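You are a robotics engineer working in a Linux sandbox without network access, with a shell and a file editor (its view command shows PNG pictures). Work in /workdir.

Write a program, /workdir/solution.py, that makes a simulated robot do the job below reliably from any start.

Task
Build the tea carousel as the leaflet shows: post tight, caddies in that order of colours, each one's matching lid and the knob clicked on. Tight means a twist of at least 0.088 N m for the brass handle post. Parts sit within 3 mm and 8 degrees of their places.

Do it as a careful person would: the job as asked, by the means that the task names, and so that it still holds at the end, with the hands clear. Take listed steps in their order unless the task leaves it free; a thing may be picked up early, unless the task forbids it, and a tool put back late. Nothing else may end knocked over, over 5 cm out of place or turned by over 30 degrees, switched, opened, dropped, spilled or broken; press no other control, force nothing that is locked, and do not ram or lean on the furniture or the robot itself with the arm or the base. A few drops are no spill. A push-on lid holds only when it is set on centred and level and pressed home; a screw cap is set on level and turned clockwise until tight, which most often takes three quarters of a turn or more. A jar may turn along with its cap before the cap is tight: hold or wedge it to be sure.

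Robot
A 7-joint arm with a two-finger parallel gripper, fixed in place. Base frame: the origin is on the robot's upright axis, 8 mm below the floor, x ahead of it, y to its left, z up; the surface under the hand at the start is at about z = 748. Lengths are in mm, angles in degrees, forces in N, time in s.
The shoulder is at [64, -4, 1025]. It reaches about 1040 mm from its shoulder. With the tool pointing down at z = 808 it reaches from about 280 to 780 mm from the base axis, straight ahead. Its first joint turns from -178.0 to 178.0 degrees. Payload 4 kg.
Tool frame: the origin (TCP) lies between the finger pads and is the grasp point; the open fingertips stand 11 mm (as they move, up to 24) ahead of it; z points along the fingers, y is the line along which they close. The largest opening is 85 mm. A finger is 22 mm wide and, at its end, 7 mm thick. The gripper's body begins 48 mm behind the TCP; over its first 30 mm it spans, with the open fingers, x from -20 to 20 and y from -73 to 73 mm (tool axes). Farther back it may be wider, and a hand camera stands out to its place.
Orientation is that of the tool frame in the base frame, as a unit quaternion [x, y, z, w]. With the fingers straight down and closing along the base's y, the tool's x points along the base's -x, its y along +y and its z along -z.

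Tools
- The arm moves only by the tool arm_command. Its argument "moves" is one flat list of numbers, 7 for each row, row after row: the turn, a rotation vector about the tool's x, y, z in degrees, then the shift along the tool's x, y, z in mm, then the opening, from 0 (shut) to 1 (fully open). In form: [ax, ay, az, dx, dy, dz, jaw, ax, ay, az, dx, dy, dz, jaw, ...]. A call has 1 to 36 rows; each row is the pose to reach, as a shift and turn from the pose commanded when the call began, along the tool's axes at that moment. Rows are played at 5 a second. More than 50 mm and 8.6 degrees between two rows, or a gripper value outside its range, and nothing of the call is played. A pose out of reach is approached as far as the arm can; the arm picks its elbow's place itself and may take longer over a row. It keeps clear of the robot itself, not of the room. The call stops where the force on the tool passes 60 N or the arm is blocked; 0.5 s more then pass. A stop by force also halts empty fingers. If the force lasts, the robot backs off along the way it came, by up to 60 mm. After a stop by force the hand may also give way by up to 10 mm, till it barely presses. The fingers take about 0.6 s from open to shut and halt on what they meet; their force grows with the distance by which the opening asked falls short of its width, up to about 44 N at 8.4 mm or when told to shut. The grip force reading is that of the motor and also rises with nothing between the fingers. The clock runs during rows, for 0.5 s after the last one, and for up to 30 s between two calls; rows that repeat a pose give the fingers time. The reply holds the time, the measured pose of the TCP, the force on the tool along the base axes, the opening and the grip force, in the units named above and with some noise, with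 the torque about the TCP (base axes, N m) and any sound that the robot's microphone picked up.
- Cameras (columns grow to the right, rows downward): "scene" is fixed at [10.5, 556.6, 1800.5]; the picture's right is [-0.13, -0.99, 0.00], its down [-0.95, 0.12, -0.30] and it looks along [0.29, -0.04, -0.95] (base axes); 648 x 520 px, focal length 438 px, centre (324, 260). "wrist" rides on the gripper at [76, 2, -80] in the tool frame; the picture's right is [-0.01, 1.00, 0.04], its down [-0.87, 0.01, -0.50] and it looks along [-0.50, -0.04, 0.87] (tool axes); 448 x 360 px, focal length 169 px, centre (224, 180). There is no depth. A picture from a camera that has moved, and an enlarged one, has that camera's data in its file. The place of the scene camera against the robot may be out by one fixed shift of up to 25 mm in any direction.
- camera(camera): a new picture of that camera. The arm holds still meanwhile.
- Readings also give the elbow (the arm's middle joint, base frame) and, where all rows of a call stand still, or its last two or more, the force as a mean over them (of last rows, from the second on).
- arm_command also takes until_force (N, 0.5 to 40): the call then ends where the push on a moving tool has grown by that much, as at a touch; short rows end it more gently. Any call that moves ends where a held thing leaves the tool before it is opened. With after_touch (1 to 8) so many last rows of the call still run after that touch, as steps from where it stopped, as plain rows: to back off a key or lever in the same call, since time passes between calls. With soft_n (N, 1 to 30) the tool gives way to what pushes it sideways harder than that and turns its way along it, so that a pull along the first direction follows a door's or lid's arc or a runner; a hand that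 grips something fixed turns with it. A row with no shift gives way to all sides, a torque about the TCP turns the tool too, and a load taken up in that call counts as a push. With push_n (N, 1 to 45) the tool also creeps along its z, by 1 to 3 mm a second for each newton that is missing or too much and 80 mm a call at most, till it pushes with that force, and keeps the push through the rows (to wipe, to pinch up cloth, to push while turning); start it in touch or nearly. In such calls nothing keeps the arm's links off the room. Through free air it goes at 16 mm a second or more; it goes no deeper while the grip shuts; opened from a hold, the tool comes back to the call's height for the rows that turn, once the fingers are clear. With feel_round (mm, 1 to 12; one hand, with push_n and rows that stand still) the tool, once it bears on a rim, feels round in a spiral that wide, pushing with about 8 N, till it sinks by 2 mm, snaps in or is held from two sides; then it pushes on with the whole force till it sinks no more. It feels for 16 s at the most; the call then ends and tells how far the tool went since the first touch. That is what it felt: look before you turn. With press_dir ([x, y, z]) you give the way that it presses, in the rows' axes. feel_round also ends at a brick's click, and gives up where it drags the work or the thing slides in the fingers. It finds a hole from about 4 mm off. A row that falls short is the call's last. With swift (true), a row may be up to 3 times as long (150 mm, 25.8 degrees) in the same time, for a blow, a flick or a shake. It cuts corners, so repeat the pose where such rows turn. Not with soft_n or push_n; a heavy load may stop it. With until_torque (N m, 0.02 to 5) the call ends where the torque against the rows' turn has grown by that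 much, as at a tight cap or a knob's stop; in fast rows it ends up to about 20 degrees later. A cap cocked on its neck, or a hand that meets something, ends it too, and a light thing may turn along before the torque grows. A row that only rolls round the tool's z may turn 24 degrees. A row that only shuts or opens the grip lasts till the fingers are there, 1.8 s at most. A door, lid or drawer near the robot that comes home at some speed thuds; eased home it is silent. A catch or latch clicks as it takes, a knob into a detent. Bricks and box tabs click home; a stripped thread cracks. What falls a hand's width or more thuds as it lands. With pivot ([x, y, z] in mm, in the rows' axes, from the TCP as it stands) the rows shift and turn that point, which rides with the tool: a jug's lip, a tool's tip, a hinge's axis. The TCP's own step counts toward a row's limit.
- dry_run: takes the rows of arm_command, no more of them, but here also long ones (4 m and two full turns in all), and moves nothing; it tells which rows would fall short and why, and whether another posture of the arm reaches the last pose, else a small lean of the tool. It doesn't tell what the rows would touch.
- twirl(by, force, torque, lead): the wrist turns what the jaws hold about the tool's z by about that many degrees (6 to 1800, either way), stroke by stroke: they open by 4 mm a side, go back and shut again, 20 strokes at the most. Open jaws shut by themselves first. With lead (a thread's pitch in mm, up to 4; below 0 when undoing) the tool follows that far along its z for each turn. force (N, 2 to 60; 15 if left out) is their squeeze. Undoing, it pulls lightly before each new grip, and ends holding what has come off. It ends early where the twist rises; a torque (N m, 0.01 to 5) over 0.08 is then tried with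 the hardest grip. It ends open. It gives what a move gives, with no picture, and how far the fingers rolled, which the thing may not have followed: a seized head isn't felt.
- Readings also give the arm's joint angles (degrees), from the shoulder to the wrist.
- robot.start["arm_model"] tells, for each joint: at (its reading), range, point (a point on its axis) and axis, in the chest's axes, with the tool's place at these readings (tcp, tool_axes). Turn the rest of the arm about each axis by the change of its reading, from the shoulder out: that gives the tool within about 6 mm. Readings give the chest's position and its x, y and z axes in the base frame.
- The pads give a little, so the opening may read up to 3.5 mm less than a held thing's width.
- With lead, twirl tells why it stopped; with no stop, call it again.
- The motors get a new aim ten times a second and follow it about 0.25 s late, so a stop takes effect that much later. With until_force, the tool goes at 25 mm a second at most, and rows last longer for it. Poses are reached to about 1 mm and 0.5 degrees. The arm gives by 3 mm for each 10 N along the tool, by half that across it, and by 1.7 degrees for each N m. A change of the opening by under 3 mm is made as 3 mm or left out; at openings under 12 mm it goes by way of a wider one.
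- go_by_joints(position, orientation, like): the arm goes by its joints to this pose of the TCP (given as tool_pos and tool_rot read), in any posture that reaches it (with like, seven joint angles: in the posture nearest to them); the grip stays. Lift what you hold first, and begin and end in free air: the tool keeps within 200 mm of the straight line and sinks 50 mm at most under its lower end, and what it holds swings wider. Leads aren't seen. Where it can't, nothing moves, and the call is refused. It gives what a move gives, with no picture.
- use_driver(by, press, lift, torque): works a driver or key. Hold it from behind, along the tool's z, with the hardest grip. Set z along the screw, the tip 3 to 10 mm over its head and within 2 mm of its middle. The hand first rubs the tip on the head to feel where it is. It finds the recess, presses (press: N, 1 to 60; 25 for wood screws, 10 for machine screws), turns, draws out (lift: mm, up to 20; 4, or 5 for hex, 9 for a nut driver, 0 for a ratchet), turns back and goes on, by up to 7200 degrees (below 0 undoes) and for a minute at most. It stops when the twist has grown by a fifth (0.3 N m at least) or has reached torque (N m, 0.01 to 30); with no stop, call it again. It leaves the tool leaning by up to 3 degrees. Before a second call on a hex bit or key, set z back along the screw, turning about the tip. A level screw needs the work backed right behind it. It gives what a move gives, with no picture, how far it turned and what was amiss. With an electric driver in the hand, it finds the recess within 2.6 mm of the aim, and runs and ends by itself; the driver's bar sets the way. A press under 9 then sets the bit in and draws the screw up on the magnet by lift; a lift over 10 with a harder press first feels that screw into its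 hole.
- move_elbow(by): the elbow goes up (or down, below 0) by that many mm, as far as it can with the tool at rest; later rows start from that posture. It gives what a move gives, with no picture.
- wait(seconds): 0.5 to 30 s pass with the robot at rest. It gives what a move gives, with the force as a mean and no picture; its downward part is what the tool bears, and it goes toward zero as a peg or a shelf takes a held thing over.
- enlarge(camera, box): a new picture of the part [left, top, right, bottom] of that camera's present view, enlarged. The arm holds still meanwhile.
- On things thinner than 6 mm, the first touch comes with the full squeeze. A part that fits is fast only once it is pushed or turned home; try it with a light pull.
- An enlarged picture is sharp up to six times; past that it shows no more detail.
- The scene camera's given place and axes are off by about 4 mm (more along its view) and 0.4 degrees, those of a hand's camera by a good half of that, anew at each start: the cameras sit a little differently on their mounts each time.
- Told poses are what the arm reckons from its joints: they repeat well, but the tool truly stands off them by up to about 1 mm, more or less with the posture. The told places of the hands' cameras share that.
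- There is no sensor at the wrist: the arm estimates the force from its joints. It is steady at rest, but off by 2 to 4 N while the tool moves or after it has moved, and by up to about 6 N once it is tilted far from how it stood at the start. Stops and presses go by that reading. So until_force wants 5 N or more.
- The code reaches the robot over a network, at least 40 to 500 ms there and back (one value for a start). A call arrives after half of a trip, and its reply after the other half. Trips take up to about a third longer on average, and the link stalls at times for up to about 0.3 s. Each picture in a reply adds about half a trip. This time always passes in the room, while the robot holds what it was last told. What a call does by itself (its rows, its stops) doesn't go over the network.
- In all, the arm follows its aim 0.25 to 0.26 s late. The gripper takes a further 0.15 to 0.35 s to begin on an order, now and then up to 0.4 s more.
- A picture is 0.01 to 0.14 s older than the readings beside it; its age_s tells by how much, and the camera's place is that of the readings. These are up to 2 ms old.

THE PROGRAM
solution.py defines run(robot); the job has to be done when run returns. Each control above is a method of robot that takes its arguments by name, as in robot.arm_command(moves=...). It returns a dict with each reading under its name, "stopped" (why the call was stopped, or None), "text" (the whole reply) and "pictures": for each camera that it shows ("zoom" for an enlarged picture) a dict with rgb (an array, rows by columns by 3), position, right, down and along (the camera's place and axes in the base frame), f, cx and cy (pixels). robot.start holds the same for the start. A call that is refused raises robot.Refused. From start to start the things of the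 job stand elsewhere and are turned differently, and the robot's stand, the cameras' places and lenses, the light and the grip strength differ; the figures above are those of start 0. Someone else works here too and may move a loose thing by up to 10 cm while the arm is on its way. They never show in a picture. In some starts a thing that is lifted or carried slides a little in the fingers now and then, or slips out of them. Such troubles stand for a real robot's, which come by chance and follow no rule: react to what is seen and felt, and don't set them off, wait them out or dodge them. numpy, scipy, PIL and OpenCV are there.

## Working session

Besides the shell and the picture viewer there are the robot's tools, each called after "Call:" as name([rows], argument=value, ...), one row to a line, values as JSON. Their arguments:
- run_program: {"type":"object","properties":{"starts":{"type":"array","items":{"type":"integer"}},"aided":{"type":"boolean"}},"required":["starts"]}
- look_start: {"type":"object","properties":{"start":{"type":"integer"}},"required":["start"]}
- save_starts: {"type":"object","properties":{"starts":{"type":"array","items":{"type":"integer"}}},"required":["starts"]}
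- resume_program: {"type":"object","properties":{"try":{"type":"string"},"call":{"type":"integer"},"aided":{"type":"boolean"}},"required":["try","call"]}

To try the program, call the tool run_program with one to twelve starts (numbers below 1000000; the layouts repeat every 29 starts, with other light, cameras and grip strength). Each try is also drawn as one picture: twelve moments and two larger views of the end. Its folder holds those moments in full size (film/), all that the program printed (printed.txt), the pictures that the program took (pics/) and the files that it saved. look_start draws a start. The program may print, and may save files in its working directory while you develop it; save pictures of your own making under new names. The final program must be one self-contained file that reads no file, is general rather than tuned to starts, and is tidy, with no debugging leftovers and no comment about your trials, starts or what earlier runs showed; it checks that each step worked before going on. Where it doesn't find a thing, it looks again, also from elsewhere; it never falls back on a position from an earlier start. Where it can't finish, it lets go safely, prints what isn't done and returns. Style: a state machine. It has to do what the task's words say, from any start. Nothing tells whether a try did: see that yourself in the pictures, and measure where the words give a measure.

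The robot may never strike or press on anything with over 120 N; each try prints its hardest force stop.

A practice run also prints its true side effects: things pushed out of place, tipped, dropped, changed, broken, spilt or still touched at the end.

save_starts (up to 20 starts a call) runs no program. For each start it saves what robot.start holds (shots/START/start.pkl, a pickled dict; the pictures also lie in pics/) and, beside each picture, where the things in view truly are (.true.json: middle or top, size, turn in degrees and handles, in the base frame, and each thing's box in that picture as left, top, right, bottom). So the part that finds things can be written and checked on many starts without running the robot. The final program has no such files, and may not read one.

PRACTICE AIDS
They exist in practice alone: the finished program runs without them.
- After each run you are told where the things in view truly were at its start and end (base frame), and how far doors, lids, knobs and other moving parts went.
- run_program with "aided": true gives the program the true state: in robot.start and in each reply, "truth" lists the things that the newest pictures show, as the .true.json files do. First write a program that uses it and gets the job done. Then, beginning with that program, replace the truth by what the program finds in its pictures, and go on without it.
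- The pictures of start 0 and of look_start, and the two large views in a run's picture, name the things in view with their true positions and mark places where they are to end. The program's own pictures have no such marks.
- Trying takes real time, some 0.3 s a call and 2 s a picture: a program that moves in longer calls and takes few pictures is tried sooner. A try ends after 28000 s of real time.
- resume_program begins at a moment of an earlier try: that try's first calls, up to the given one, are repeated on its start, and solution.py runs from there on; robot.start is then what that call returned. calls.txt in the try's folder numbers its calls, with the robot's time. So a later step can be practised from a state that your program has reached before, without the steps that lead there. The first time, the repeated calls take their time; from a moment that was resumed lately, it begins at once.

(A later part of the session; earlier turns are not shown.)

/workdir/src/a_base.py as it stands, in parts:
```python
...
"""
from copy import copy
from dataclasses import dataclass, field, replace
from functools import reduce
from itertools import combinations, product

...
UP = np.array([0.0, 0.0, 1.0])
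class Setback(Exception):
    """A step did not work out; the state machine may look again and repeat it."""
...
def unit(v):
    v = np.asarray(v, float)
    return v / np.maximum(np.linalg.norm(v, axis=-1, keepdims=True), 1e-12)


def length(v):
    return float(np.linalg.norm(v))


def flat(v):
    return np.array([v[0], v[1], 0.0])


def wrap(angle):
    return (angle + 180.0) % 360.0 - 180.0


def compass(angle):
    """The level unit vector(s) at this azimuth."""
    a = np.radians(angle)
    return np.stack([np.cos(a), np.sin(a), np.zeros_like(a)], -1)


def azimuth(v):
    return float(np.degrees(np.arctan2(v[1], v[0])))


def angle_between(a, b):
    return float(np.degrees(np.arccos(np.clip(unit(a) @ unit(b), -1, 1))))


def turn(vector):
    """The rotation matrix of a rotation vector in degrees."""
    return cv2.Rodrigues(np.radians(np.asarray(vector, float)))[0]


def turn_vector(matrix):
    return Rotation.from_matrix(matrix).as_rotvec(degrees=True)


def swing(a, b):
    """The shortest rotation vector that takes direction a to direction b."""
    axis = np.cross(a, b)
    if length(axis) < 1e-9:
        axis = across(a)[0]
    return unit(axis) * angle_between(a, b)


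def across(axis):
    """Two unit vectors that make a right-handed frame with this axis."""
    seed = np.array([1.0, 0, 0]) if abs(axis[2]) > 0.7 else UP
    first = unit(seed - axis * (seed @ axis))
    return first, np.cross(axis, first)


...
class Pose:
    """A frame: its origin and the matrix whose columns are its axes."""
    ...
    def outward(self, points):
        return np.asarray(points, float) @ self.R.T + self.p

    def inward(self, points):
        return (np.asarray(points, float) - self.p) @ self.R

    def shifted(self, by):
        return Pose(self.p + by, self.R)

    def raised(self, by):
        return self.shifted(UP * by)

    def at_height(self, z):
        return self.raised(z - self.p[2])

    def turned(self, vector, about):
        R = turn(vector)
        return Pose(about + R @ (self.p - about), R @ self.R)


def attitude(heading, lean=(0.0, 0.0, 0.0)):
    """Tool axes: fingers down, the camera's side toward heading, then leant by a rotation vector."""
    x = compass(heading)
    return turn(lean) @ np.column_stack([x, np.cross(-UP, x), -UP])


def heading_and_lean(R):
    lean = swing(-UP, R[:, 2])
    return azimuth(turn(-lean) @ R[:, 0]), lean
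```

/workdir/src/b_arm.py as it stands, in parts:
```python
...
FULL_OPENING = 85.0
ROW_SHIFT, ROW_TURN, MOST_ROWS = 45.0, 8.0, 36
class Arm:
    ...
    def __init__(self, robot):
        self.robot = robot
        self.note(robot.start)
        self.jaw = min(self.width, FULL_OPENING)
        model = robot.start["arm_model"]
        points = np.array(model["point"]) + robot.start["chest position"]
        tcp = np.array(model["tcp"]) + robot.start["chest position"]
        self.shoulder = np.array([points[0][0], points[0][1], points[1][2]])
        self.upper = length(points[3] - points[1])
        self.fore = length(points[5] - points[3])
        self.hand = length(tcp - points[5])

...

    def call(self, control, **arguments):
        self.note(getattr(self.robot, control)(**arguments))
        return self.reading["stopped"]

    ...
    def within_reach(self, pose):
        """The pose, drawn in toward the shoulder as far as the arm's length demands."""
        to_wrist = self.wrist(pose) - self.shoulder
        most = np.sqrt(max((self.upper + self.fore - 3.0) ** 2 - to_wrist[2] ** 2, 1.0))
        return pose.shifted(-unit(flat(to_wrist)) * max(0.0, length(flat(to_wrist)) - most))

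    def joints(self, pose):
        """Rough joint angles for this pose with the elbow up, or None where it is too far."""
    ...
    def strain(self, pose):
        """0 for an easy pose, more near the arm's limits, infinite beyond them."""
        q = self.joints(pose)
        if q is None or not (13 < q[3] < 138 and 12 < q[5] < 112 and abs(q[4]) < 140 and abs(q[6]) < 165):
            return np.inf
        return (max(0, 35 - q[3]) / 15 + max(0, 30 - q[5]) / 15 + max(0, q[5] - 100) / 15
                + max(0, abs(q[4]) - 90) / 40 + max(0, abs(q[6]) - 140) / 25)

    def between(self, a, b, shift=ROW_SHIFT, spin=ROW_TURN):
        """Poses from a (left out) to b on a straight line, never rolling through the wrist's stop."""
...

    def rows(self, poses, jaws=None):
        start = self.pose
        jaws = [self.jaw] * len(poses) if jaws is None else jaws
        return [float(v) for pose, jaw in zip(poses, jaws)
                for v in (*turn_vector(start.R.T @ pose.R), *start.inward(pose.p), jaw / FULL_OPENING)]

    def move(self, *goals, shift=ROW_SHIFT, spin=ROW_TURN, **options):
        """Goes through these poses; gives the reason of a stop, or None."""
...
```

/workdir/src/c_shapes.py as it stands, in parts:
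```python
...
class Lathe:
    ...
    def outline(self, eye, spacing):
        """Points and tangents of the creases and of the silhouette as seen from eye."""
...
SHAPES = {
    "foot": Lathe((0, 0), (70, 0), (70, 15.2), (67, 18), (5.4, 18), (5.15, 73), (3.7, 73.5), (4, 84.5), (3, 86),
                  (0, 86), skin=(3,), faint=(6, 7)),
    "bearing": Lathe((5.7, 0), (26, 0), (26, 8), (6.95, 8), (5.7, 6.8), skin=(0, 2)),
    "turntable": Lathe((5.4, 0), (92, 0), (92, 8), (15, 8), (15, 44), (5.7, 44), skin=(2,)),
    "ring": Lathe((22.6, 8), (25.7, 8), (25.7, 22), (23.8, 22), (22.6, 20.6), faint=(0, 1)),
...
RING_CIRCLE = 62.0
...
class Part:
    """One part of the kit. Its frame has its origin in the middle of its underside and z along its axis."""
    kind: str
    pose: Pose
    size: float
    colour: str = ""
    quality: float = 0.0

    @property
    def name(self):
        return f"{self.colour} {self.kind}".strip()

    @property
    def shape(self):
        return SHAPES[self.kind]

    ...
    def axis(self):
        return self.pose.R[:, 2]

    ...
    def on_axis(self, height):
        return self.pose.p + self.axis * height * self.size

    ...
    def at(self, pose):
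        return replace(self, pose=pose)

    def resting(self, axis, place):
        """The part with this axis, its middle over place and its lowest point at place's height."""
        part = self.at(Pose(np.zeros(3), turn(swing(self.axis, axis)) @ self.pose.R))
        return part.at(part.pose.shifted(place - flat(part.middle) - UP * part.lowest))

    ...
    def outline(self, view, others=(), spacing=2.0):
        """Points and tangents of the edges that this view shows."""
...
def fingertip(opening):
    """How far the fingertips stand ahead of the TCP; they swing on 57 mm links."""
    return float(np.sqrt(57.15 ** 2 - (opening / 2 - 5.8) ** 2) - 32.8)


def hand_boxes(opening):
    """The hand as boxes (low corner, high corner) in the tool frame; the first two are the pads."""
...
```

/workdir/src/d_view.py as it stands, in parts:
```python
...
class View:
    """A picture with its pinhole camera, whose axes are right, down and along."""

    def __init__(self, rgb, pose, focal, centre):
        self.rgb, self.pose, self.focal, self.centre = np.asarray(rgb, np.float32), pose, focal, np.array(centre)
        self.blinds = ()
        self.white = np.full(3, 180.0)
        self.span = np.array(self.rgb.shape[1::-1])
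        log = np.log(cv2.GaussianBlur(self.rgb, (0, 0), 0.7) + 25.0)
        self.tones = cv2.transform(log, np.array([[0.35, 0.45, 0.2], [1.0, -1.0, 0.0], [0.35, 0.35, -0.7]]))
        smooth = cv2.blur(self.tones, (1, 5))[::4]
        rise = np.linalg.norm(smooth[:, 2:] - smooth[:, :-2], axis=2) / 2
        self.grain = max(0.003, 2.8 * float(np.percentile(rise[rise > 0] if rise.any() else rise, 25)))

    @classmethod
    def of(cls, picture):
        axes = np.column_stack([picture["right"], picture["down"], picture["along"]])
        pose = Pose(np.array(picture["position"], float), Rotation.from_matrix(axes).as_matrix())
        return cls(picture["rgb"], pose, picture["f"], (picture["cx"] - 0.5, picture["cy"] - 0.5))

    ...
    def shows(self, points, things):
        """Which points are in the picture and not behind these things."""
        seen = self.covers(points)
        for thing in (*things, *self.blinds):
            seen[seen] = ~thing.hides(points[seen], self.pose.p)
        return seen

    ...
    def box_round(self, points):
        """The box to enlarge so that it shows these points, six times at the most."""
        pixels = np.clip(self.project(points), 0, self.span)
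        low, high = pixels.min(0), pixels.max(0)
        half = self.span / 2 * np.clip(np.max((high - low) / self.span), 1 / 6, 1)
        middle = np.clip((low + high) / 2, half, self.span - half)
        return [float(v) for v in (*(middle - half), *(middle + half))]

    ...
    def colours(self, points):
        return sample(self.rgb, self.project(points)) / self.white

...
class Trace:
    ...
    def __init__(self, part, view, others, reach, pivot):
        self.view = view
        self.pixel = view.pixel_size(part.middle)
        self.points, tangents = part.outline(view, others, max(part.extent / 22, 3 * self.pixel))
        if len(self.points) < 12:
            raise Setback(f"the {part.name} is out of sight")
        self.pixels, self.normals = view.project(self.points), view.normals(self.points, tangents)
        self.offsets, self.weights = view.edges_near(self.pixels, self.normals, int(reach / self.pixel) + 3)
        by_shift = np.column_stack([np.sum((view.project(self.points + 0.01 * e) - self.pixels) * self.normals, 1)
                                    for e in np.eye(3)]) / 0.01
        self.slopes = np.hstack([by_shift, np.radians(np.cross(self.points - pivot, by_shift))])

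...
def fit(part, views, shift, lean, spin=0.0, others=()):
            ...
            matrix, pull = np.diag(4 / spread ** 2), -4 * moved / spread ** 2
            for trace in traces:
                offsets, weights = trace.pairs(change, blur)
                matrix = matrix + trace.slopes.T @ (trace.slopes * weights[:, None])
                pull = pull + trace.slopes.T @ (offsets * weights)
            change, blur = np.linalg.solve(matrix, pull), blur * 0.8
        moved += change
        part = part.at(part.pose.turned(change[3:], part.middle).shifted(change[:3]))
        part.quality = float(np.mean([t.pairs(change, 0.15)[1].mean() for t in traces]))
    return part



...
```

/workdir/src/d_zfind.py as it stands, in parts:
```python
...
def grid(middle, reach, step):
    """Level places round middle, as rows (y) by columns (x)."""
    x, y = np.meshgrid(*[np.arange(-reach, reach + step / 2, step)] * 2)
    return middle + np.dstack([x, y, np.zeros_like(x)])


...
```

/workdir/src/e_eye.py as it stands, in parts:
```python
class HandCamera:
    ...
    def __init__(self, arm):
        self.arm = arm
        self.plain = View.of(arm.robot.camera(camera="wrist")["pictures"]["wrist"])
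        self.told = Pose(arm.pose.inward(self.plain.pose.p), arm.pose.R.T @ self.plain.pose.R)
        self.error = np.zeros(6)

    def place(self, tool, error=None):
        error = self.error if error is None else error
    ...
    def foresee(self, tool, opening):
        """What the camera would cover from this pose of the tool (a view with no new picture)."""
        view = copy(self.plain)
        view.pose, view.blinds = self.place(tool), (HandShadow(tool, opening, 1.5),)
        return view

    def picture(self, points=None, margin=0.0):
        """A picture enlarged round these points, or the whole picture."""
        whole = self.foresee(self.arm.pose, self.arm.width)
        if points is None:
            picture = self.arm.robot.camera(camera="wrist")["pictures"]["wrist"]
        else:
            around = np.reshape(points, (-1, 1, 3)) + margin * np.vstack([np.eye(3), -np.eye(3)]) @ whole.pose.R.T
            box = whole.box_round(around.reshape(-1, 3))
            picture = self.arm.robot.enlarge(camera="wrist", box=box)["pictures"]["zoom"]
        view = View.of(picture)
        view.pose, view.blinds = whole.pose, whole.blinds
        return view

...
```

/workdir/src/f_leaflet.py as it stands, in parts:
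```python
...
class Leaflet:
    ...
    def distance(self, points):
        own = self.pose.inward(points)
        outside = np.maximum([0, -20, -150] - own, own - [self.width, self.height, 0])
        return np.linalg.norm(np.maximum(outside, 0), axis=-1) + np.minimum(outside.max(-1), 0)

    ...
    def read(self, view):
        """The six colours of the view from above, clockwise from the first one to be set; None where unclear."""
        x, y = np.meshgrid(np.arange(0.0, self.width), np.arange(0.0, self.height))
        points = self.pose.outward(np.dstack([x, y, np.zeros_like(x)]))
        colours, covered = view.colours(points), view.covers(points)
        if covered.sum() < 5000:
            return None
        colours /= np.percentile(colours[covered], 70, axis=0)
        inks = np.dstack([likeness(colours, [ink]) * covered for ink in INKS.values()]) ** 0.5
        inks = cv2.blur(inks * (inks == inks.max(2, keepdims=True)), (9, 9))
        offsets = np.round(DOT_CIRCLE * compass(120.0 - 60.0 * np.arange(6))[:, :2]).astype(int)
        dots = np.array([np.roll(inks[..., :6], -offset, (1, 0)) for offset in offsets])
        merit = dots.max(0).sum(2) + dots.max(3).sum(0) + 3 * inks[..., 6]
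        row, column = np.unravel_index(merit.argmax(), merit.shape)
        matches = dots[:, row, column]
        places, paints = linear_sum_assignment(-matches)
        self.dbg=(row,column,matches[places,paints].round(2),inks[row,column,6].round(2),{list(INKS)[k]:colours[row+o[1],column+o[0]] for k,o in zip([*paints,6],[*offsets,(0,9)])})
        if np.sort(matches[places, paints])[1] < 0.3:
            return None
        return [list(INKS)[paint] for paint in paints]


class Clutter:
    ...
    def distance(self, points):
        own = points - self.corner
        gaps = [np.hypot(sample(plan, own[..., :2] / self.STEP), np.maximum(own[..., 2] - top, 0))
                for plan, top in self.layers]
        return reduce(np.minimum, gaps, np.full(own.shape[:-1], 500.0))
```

```bash
cd /workdir && python3 - <<'EOF'
import re
def sub(path, old, new):
    s=open(path).read(); assert s.count(old)==1,(path,old,s.count(old)); open(path,'w').write(s.replace(old,new))
sub('src/a_base.py','from dataclasses import dataclass, field, replace\nfrom functools import reduce\nfrom itertools import combinations, product',
    'from dataclasses import dataclass, replace\nfrom enum import Enum, auto\nfrom functools import lru_cache, reduce\nfrom itertools import product')
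sub('src/a_base.py','from copy import copy\n','from collections import Counter\nfrom copy import copy\n')
sub('src/a_base.py','''    def shifted(self, by):''','''    def __matmul__(self, other):
        return Pose(self.outward(other.p), self.R @ other.R)

    def inverse(self):
        return Pose(-self.p @ self.R, self.R.T)

    def shifted(self, by):''')
open('src/a_base.py','a').write('''
def cheapest(options, surcharge):
    """Of (cost, option) pairs, the one that costs least with its surcharge, which is only reckoned where needed."""
    best = np.inf, None
    for cost, option in sorted(options, key=lambda pair: pair[0]):
        if cost >= best[0]:
            break
        cost += surcharge(option)
        if cost < best[0]:
            best = cost, option
    return best

''')
sub('src/b_arm.py','''        self.robot = robot
''','''        self.robot = robot
        self.clicked = False
''')
sub('src/b_arm.py','''float)

    def call''','''float)
        self.twist = float(reading["moment"][2])
        self.roll = float(reading["joint angles"][6])
        sounds = " ".join(line for line in reading.get("text", "").splitlines() if line.startswith("heard"))
        self.clicked |= "snap" in sounds or "click" in sounds

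    def call''')
sub('src/b_arm.py','abs(q[6]) < 165):','abs(q[6]) < 153):')
sub('src/b_arm.py','max(0, abs(q[6]) - 140) / 25)','max(0, abs(q[6]) - 125) / 25)')
s=open('src/b_arm.py').read()
s=s[:s.index('    def rows(self')]+'''    def move(self, *goals, shift=ROW_SHIFT, spin=ROW_TURN, opening=None, **options):
        """Goes through these poses and takes the new opening past the first; gives the reason of a stop, or None."""
        steps, last = [], self.pose
        for goal in goals:
            steps += [(pose, self.jaw) for pose in self.between(last, goal, shift, spin)]
            last, self.jaw = goal, self.jaw if opening is None else min(opening, FULL_OPENING)
        steps += [(last, self.jaw)] * 2
        for first in range(0, len(steps), MOST_ROWS):
            moves = [float(v) for pose, jaw in steps[first:first + MOST_ROWS]
                     for v in (*turn_vector(self.pose.R.T @ pose.R), *self.pose.inward(pose.p), jaw / FULL_OPENING)]
            stopped = self.call("arm_command", moves=moves, **options)
            if stopped:
                return stopped
        return None

    def go(self, *goals, **options):
        """A move through free air, which has to arrive."""
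        stopped = self.move(*goals, **options)
        if not stopped and not self.is_at(goals[-1], 1.5):
            stopped = self.move(goals[-1])
        if stopped or not self.is_at(goals[-1], 4.0):
            raise Setback(stopped or "the arm fell short of its aim")

    def is_at(self, pose, tolerance):
        return max(length(pose.p - self.pose.p), length(turn_vector(self.pose.R.T @ pose.R))) < tolerance

    def stay(self, count=2, **options):
        return self.call("arm_command", moves=[0, 0, 0, 0, 0, 0, self.jaw / FULL_OPENING] * count, **options)

    def set_jaw(self, opening):
        self.jaw = float(np.clip(opening, 0, FULL_OPENING))
        return self.stay(3)

    def roll_by(self, angle, advance=0.0, step=22.0):
        """Rolls about the tool's own axis, clockwise as seen from the wrist, and goes along it meanwhile."""
        count = int(abs(angle) / step) + 1
        moves = [float(v) for t in np.arange(1, count + 1) / count
                 for v in (0, 0, angle * t, 0, 0, advance * t, self.jaw / FULL_OPENING)]
        return self.call("arm_command", moves=moves)

'''
open('src/b_arm.py','w').write(s)
sub('src/f_leaflet.py',[l for l in open('src/f_leaflet.py') if 'self.dbg=' in l][0],'')
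sub('src/c_shapes.py','''    quality: float = 0.0
''','''    quality: float = 0.0  # how well a picture bears out this pose, from 0 to 1
    outline_seen: float = 0.0  # the length of the edges on which that rests
''')
sub('src/c_shapes.py','''    def resting(self''','''    def flipped(self):
        return self.at(self.pose.turned(across(self.axis)[0] * 180, self.middle))

    def resting(self''')
sub('src/d_view.py','''        self.points, tangents = part.outline(view, others, max(part.extent / 22, 3 * self.pixel))
''','''        self.spacing = max(part.extent / 22, 3 * self.pixel)
        self.points, tangents = part.outline(view, others, self.spacing)
''')
sub('src/d_view.py','''for t in traces]))
    return part

''','''for t in traces]))
        part.outline_seen = sum(len(t.points) * t.spacing for t in traces)
    return part
''')
sub('src/e_eye.py','''        self.error = np.zeros(6)
''','''        self.error = np.zeros(6)
        self.white = None
''')
sub('src/e_eye.py','''    def picture(self, points=None, margin=0.0):
        """A picture enlarged round these points, or the whole picture."""
        whole = self.foresee(self.arm.pose, self.arm.width)
        if points is None:
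            picture = self.arm.robot.camera(camera="wrist")["pictures"]["wrist"]
        else:
            around = np.reshape(points, (-1, 1, 3)) + margin * np.vstack([np.eye(3), -np.eye(3)]) @ whole.pose.R.T
            box = whole.box_round(around.reshape(-1, 3))
            picture = self.arm.robot.enlarge(camera="wrist", box=box)["pictures"]["zoom"]
        view = View.of(picture)
        view.pose, view.blinds = whole.pose, whole.blinds
''','''    def picture(self, points, margin):
        """A picture enlarged round these points."""
        whole = self.foresee(self.arm.pose, self.arm.width)
        around = np.reshape(points, (-1, 1, 3)) + margin * np.vstack([np.eye(3), -np.eye(3)]) @ whole.pose.R.T
        box = whole.box_round(around.reshape(-1, 3))
        view = View.of(self.arm.robot.enlarge(camera="wrist", box=box)["pictures"]["zoom"], self.white)
        view.pose, view.blinds = whole.pose, whole.blinds
''')
sub('src/d_view.py','''    def __init__(self, rgb, pose, focal, centre):''','''    def __init__(self, rgb, pose, focal, centre, white=None):''')
sub('src/d_view.py','''        self.white = np.full(3, 180.0)
''','''        pixels = self.rgb[::4, ::4].reshape(-1, 3)
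        palest = pixels[pixels.min(1) >= np.percentile(pixels.min(1), 88)]
        self.white = np.median(palest, 0) if white is None else white
''')
sub('src/d_view.py','def of(cls, picture):','def of(cls, picture, white=None):')
sub('src/d_view.py','picture["cy"] - 0.5))','picture["cy"] - 0.5), white)')
EOF
cat > src/g_bench.py <<'EOF'

# ---------------------------------------------------------------- what is known of the bench

BOARD_THICKNESS = 9.0


@lru_cache(maxsize=None)
def hand_points(opening):
    """Points spread over the hand's outside, in the tool frame."""
    clouds = []
    for low, high in hand_boxes(opening):
        step = np.clip(np.max(high - low) / 8, 4.5, 12.0)
        points = np.array(list(product(*[np.linspace(a, b, int((b - a) / step) + 2) for a, b in zip(low, high)])))
        points = points[np.any(np.isclose(points, low) | np.isclose(points, high), 1)]
        if high[2] - low[2] > 150:  # the wrist is round
            points[:, :2] *= np.minimum(1, high[0] / (np.hypot(*points[:, :2].T) + 1e-6))[:, None]
        clouds.append(points)
    return np.vstack(clouds)


class Bench:
    """Where things are, as last seen, and how much room they leave."""

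    NEAR = 30.0

    def __init__(self, level):
        self.level = level  # of the board on which the foot stands
        self.parts = {}
        self.leaflet = None
        self.clutter = None
        self.board = np.zeros((0, 3))  # places known to lie on the board

    def add(self, part):
        self.parts[part.name] = part

    def others(self, *names):
        return [part for name, part in self.parts.items() if name not in names]

    def around(self, part):
        """The parts that may hide some of this one."""
        return [other for other in self.others(part.name)
                if length(flat(other.middle - part.middle)) < other.extent + part.extent + 70]

    def note_board(self, part):
        if part.tilt < 4 and abs(part.pose.p[2] - self.level) < 0.4 * BOARD_THICKNESS:
            reach = {"foot": 0.9, "turntable": 0.6}.get(part.kind, 0.0) * part.radius
            self.board = np.vstack([self.board, part.pose.p + compass(np.arange(8) * 45.0) * reach])

    def gaps(self, points, but=()):
        """The least distance of these points from each thing that is near them."""
        gaps = [self.leaflet.distance(points).min() - 2.0] if self.leaflet else []
        for part in self.others(*but):
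            offsets = points - part.middle
            near = points[np.einsum("ij,ij->i", offsets, offsets) < (part.extent + self.NEAR) ** 2]
            if len(near):
                gaps.append(part.distance(near).min())
        return np.array([gap for gap in gaps if gap < self.NEAR] + [self.NEAR])

    def crowding(self, tool, opening, but=()):
        """0 where the hand has much room to come down to this pose, infinite where it would touch something."""
        points = tool.outward(hand_points(round(opening)))
        low = points[points[:, 2] < self.level + 190]
        gaps = self.gaps(np.vstack([points, low[::2] + UP * 12, low[1::2] + UP * 30]), but)
        if gaps.min() < 1.0:
            return np.inf
        if self.clutter and len(low):
            gaps = np.append(gaps, np.clip(self.clutter.distance(low).min(), 2.5, self.NEAR))
        return float(np.sum(6 / gaps - 6 / self.NEAR))

    def free_spots(self, part, shoulder, site):
        """Places on the board where the part can wait, clear of the carousel's site; the best come first."""
        places = grid(flat(site) + UP * self.level, 400, 8).reshape(-1, 3)
        board = cv2.convexHull(np.float32(self.board[:, :2]))
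        places = places[[cv2.pointPolygonTest(board, (x, y), True) > 6 for x, y, _ in places]]
        things = [thing for thing in (*self.others(part.name), self.leaflet, self.clutter) if thing]
        room = np.linalg.norm((places - site)[:, :2], axis=1) - SHAPES["turntable"].radius * part.size - 4
        room = reduce(np.minimum, [thing.distance(places + UP * 4) for thing in things], room) - part.extent
        merit = np.minimum(room, 40) - 0.3 * np.maximum(np.linalg.norm((places - shoulder)[:, :2], axis=1) - 660, 0)
        spots = []
        for index in np.argsort(-merit):
            if room[index] > -6 and len(spots) < 6 and all(length(places[index] - spot) > 35 for spot in spots):
                spots.append(places[index])
        return spots


@dataclass
class Joint:
    """How a part sits on the one below it: at this height of that one, after sliding on for this length."""
    base: str
    height: float
    entry: float
    proud: float = 0.0  # how much higher it rests until it is screwed or pressed home


JOINTS = {"bearing": Joint("foot", 18.0, 68.0), "turntable": Joint("foot", 27.0, 59.0),
          "post": Joint("turntable", 45.5, 13.5, 2.2), "knob": Joint("post", 70.0, 10.0, 1.5),
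          "caddy": Joint("turntable", 8.0, 14.0), "lid": Joint("caddy", 50.0, 10.0, 1.5)}


def kind_of(name):
    return name.split()[-1]


class Carousel:
    """The leaflet's steps, and the places of the parts that are mounted or next to be."""

    def __init__(self, bench, colours):
        self.bench, self.colours = bench, colours
        self.steps = ["bearing", "turntable", "post", "knob",
                      *(f"{colour} {kind}" for kind in ("caddy", "lid") for colour in colours)]
        self.mounted = ["foot"]

    @property
    def anchor(self):
        """The part by which the whole is followed in pictures."""
        return self.bench.parts["turntable" if "turntable" in self.mounted else "foot"]

    def base(self, name):
        kind = kind_of(name)
        return self.bench.parts[name.replace("lid", "caddy") if kind == "lid" else JOINTS[kind].base]

    def seat(self, name, base=None):
        """The named part in its place."""
        base, (colour, _, kind) = base or self.base(name), name.rpartition(" ")
        place = Pose(UP * JOINTS[kind].height * base.size, np.eye(3))
        if kind == "caddy":
            place = place.shifted([RING_CIRCLE * base.size, 0, 0]).turned(-UP * 60 * self.colours.index(colour), 0)
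        return Part(kind, base.pose @ place, base.size, colour)

    def follow(self, anchor):
        """Moves all that is mounted along with the anchor."""
        anchor = anchor.at(Pose(anchor.pose.p, turn(swing(anchor.axis, UP)) @ anchor.pose.R))
        self.bench.add(anchor)
        if anchor.kind == "turntable":
            self.bench.add(Part("foot", anchor.pose.raised(-JOINTS["turntable"].height * anchor.size), anchor.size))
        for name in self.mounted[1:]:
            if name != "turntable":
                self.bench.add(self.seat(name))

    def spin(self, angle):
        self.follow(self.anchor.at(self.anchor.pose.turned(UP * angle, self.anchor.pose.p)))

    def riders(self):
        return [self.bench.parts[name] for name in self.mounted if kind_of(name) in ("caddy", "lid")]

EOF
cat > src/h_plan.py <<'EOF'

# ---------------------------------------------------------------- planning

@dataclass(frozen=True)
class Hold:
    """Where the pads take a part: at this height and diameter, so far behind their tips, on this stretch of it."""
    height: float
    diameter: float
    depth: float
    stretch: tuple


HOLDS = {"foot": [Hold(55, 10.6, 17, (20, 72))],
         "bearing": [Hold(4, 52, 4, (0, 8))],
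         "turntable": [Hold(32, 30, 11, (8, 44)), Hold(35, 30, 8, (8, 44))],
         "post": [Hold(52, 20, 17, (20, 70)), Hold(48, 20, 8, (20, 70)), Hold(36, 20, 8, (20, 70))],
         "knob": [Hold(20, 34, 10, (16, 25))],
         "caddy": [Hold(40, 44, 10, (0, 50)), Hold(45, 44, 6, (0, 50)), Hold(30, 44, 12, (0, 50))],
         "lid": [Hold(7, 46, 6, (0, 13.5))]}
RELEASE_PLAY = 6.0
MOST_LEAN = 62.0


@dataclass
class Grip:
    """A pose of the tool on a part, with the width between the pads and the opening to come with."""
    tool: Pose
    width: float
    family: tuple = ()  # grips of one family differ only by a turn about the part's axis
    opening: float = FULL_OPENING

    @property
    def way_out(self):
        """Straight up, as far as the pads allow."""
        closing = self.tool.R[:, 1]
        return unit(UP - closing * closing[2])

    def tips(self):
        y, z = self.width / 2 + 7, fingertip(self.width)
        return self.tool.outward([(11 * a, y * b, z) for a in (-1, 1) for b in (-1, 1)])


def lean_of(tool):
    return angle_between(tool.R[:, 2], -UP)


def grips(part):
    """The ways to hold the part, each with a cost for how little of it the pads get."""
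    first, second = across(part.axis)
    frame = Pose(part.pose.p, np.column_stack([first, second, part.axis]))
    standing = abs(part.axis[2]) > 0.7
    upward = part.axis * np.sign(part.axis[2]) if standing else first
    underside = np.min(part.hull() @ upward)
    for hold, pitch, roll in product(HOLDS[part.kind], np.arange(-180, 180, 7.5), range(0, 360, 15)):
        R = frame.R @ turn(UP * roll) @ turn([0, pitch, 0]) @ np.diag([1.0, -1.0, -1.0])
        if -R[2, 2] < np.cos(np.radians(MOST_LEAN)) or abs(R[2, 1]) > 0.42:
            continue
        width, site = hold.diameter * part.size, part.on_axis(hold.height)
        toward_low_corner = np.clip(20 * R[:, 0] @ upward, -5, 5) * (standing and part.height < 20)
        grip = Grip(Pose(site + R @ [toward_low_corner, 0, hold.depth - fingertip(width)], R), width)
        floor = underside if standing else site @ upward - width / 2 + 1.0
        sunk = max(0.0, floor + 1.3 - np.min(grip.tips() @ upward))
        grip.tool = grip.tool.shifted(grip.way_out * sunk / (grip.way_out @ upward))
        grip.family = hold, pitch, round(sunk)
        heights = np.arange(*hold.stretch, 0.25)[:, None] * part.size
        x, _, z = grip.tool.inward(part.pose.p + heights * part.axis).T
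        contact = np.sum((np.abs(x) < 10) & (z < fingertip(width)) & (z > fingertip(width) - 36)) * 0.25 * part.size
        if contact > 2.4:
            yield 10 / contact + 3 * abs(R[2, 1]), grip


class Planner:
    """Chooses poses of the tool that the arm reaches with ease and that leave the hand room."""

    def __init__(self, arm, eye, bench):
        self.arm, self.eye, self.bench = arm, eye, bench

    def effort(self, tool, rise=50.0):
        return max(self.arm.strain(tool), self.arm.strain(tool.raised(rise))) + (lean_of(tool) / 40) ** 2

    def landing(self, part, grip, goals, most_lean=MOST_LEAN):
        """The cost, and the goal and pose of the tool, at which the part in this grip is best let go."""
        in_part = part.pose.inverse() @ grip.tool
        in_part = in_part.turned(-UP * azimuth(in_part.R[:, 1]), 0)
        options = []
        for (rank, goal), roll in product(enumerate(goals), range(0, 360, 15)):
            tool = goal.pose @ in_part.turned(UP * roll, 0)
            if (lean_of(tool) < most_lean and abs(tool.R[2, 1]) < 0.15
                    and replace(grip, tool=tool).tips()[:, 2].min() > goal.lowest + 0.3):
                options.append((self.effort(tool) + 0.1 * rank, (goal, tool)))
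        return cheapest(options, lambda way: self.bench.crowding(way[1], grip.width + RELEASE_PLAY, [part.name]))

    def transfer(self, part, goals, most_lean=MOST_LEAN, failed=()):
        """The cost and the grip with which the part best gets to one of these goals; failed grips are shunned."""
        floor = min(part.lowest, self.bench.level)
        landings = {}

        def doubt(grip):
            return sum(3 * abs(grip.tool.R[:, 1] @ other.tool.R[:, 1]) ** 6 * (length(grip.tool.p - other.tool.p) < 25)
                       for other in failed)

        def surcharge(grip):
            if grip.family not in landings:
                landings[grip.family] = self.landing(part, grip, goals, most_lean)[0]
            if landings[grip.family] == np.inf:
                return np.inf
            crowding, grip.opening = min((self.bench.crowding(grip.tool, grip.width + play), grip.width + play)
                                         for play in (13.0, 7.0))
            return crowding + landings[grip.family]

        return cheapest([(cost + self.effort(grip.tool) + doubt(grip), grip) for cost, grip in grips(part)
                         if grip.tips()[:, 2].min() > floor + 0.5], surcharge)

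    def fingertip_on(self, point, name):
        """A pose that sets the shut fingertips on this point of the named part."""
        bearing, options = self.arm.bearing(point), []
        for heading, lean in product(range(-135, 136, 15), (0, 6, 12)):
            R = attitude(bearing + heading, np.cross(compass(bearing), UP) * lean)
            tips = Grip(Pose(np.zeros(3), R), 0.0).tips()
            tool = Pose(point - tips[tips[:, 2] < tips[:, 2].min() + 0.2].mean(0), R)
            rolled = length(turn_vector(self.arm.pose.R.T @ R))
            options.append((self.effort(tool, 20.0) + lean / 8 + rolled / 300, tool))
        return cheapest(options, lambda tool: self.bench.crowding(tool, 0.0, [name]))[1]

    def stroke(self, carousel, angle):
        """Poses in which the shut fingers, set between two rings, take the turntable along by this angle."""
        table, options = carousel.anchor, []
        centre, way = table.pose.p, np.sign(angle)
        for (index, colour), heading in product(enumerate(carousel.colours), range(0, 360, 30)):
            radius, height = (69, 45) if f"{colour} caddy" in carousel.mounted else (72, 14)
            notch = azimuth(table.pose.R[:, 0]) - 60 * index - 30 * way
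            start = Pose(table.on_axis(height) + compass(notch) * (radius * table.size + 11) + UP * fingertip(0),
                         attitude(notch + heading))
            arc = [start.turned(UP * part, centre) for part in np.linspace(0, angle + 4 * way, int(abs(angle) / 9) + 2)]
            options.append((max(self.effort(pose, 70.0) for pose in arc) + 0.3 * (heading % 180 > 0), arc))
        return cheapest(options, lambda arc: self.bench.crowding(arc[0], 0.0)
                        + max(self.bench.crowding(pose, 0.0, carousel.mounted) for pose in arc))[1]

    def viewpoint(self, part, shunned=()):
        """A pose from which the wrist camera has a slanting view of the part, unlike the shunned directions."""
        bearing, hull, around = self.arm.bearing(part.middle), part.hull()[::5], self.bench.around(part)
        options = []
        for heading, lean, further in product(range(-135, 136, 15), (0, 12, 24, 36), (0, 60)):
            R = attitude(bearing + heading, np.cross(compass(bearing), UP) * lean)
            sight = R @ self.eye.told.R[:, 2]
            tool = Pose(part.middle - R @ self.eye.told.p - sight * (165 + 1.3 * part.extent + further), R)
            tool = tool.shifted(sight * max(0.0, self.bench.level + 105 - tool.p[2]) / sight[2])
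            rolled = abs(heading - wrap(heading_and_lean(self.arm.pose.R)[0] - self.arm.bearing(self.arm.pose.p)))
            options.append((self.effort(tool, 20.0) + ((angle_between(sight, -UP) - 33) / 15) ** 2 + rolled / 250
                            + further / 100 + sum(2.0 * (angle_between(sight, way) < 35) for way in shunned), tool))

        def surcharge(tool):
            hidden = 1 - self.eye.foresee(tool, FULL_OPENING).shows(hull, around).mean()
            return 4 * self.bench.crowding(tool, FULL_OPENING) + 4 * hidden

        return cheapest(options, surcharge)[1]

    def route(self, goal, points, least_height):
        """Poses that lead to goal straight up, across and down, so that these points of the tool frame stay clear."""
        arm, start = self.arm, self.arm.pose
        for z in np.arange(min(start.p[2], goal.p[2]), max(self.bench.level + 340, goal.p[2] + 1), 14.0):
            a, b = (arm.within_reach(pose.at_height(max(z, pose.p[2]))) for pose in (start, goal))
            stations = [a, b]
            if any(arm.strain(pose) == np.inf and arm.joints(pose)[3] > 20 for pose in arm.between(a, b)):
                halfway = arm.between(a, b)[len(arm.between(a, b)) // 2]
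                stations.insert(1, arm.within_reach(Pose(halfway.p, attitude(heading_and_lean(halfway.R)[0]))))
            path = [a] + [pose for leg in zip(stations, stations[1:]) for pose in arm.between(*leg, 22.0, 12.0)]
            clouds = (pose.outward(points) for pose in path)
            if all(cloud[:, 2].min() > self.bench.level + least_height and self.bench.gaps(cloud).min() > 14
                   for cloud in clouds):
                return [*stations, goal]
        raise Setback("there is no clear way for the hand")

EOF
```

```text
(no output)
```

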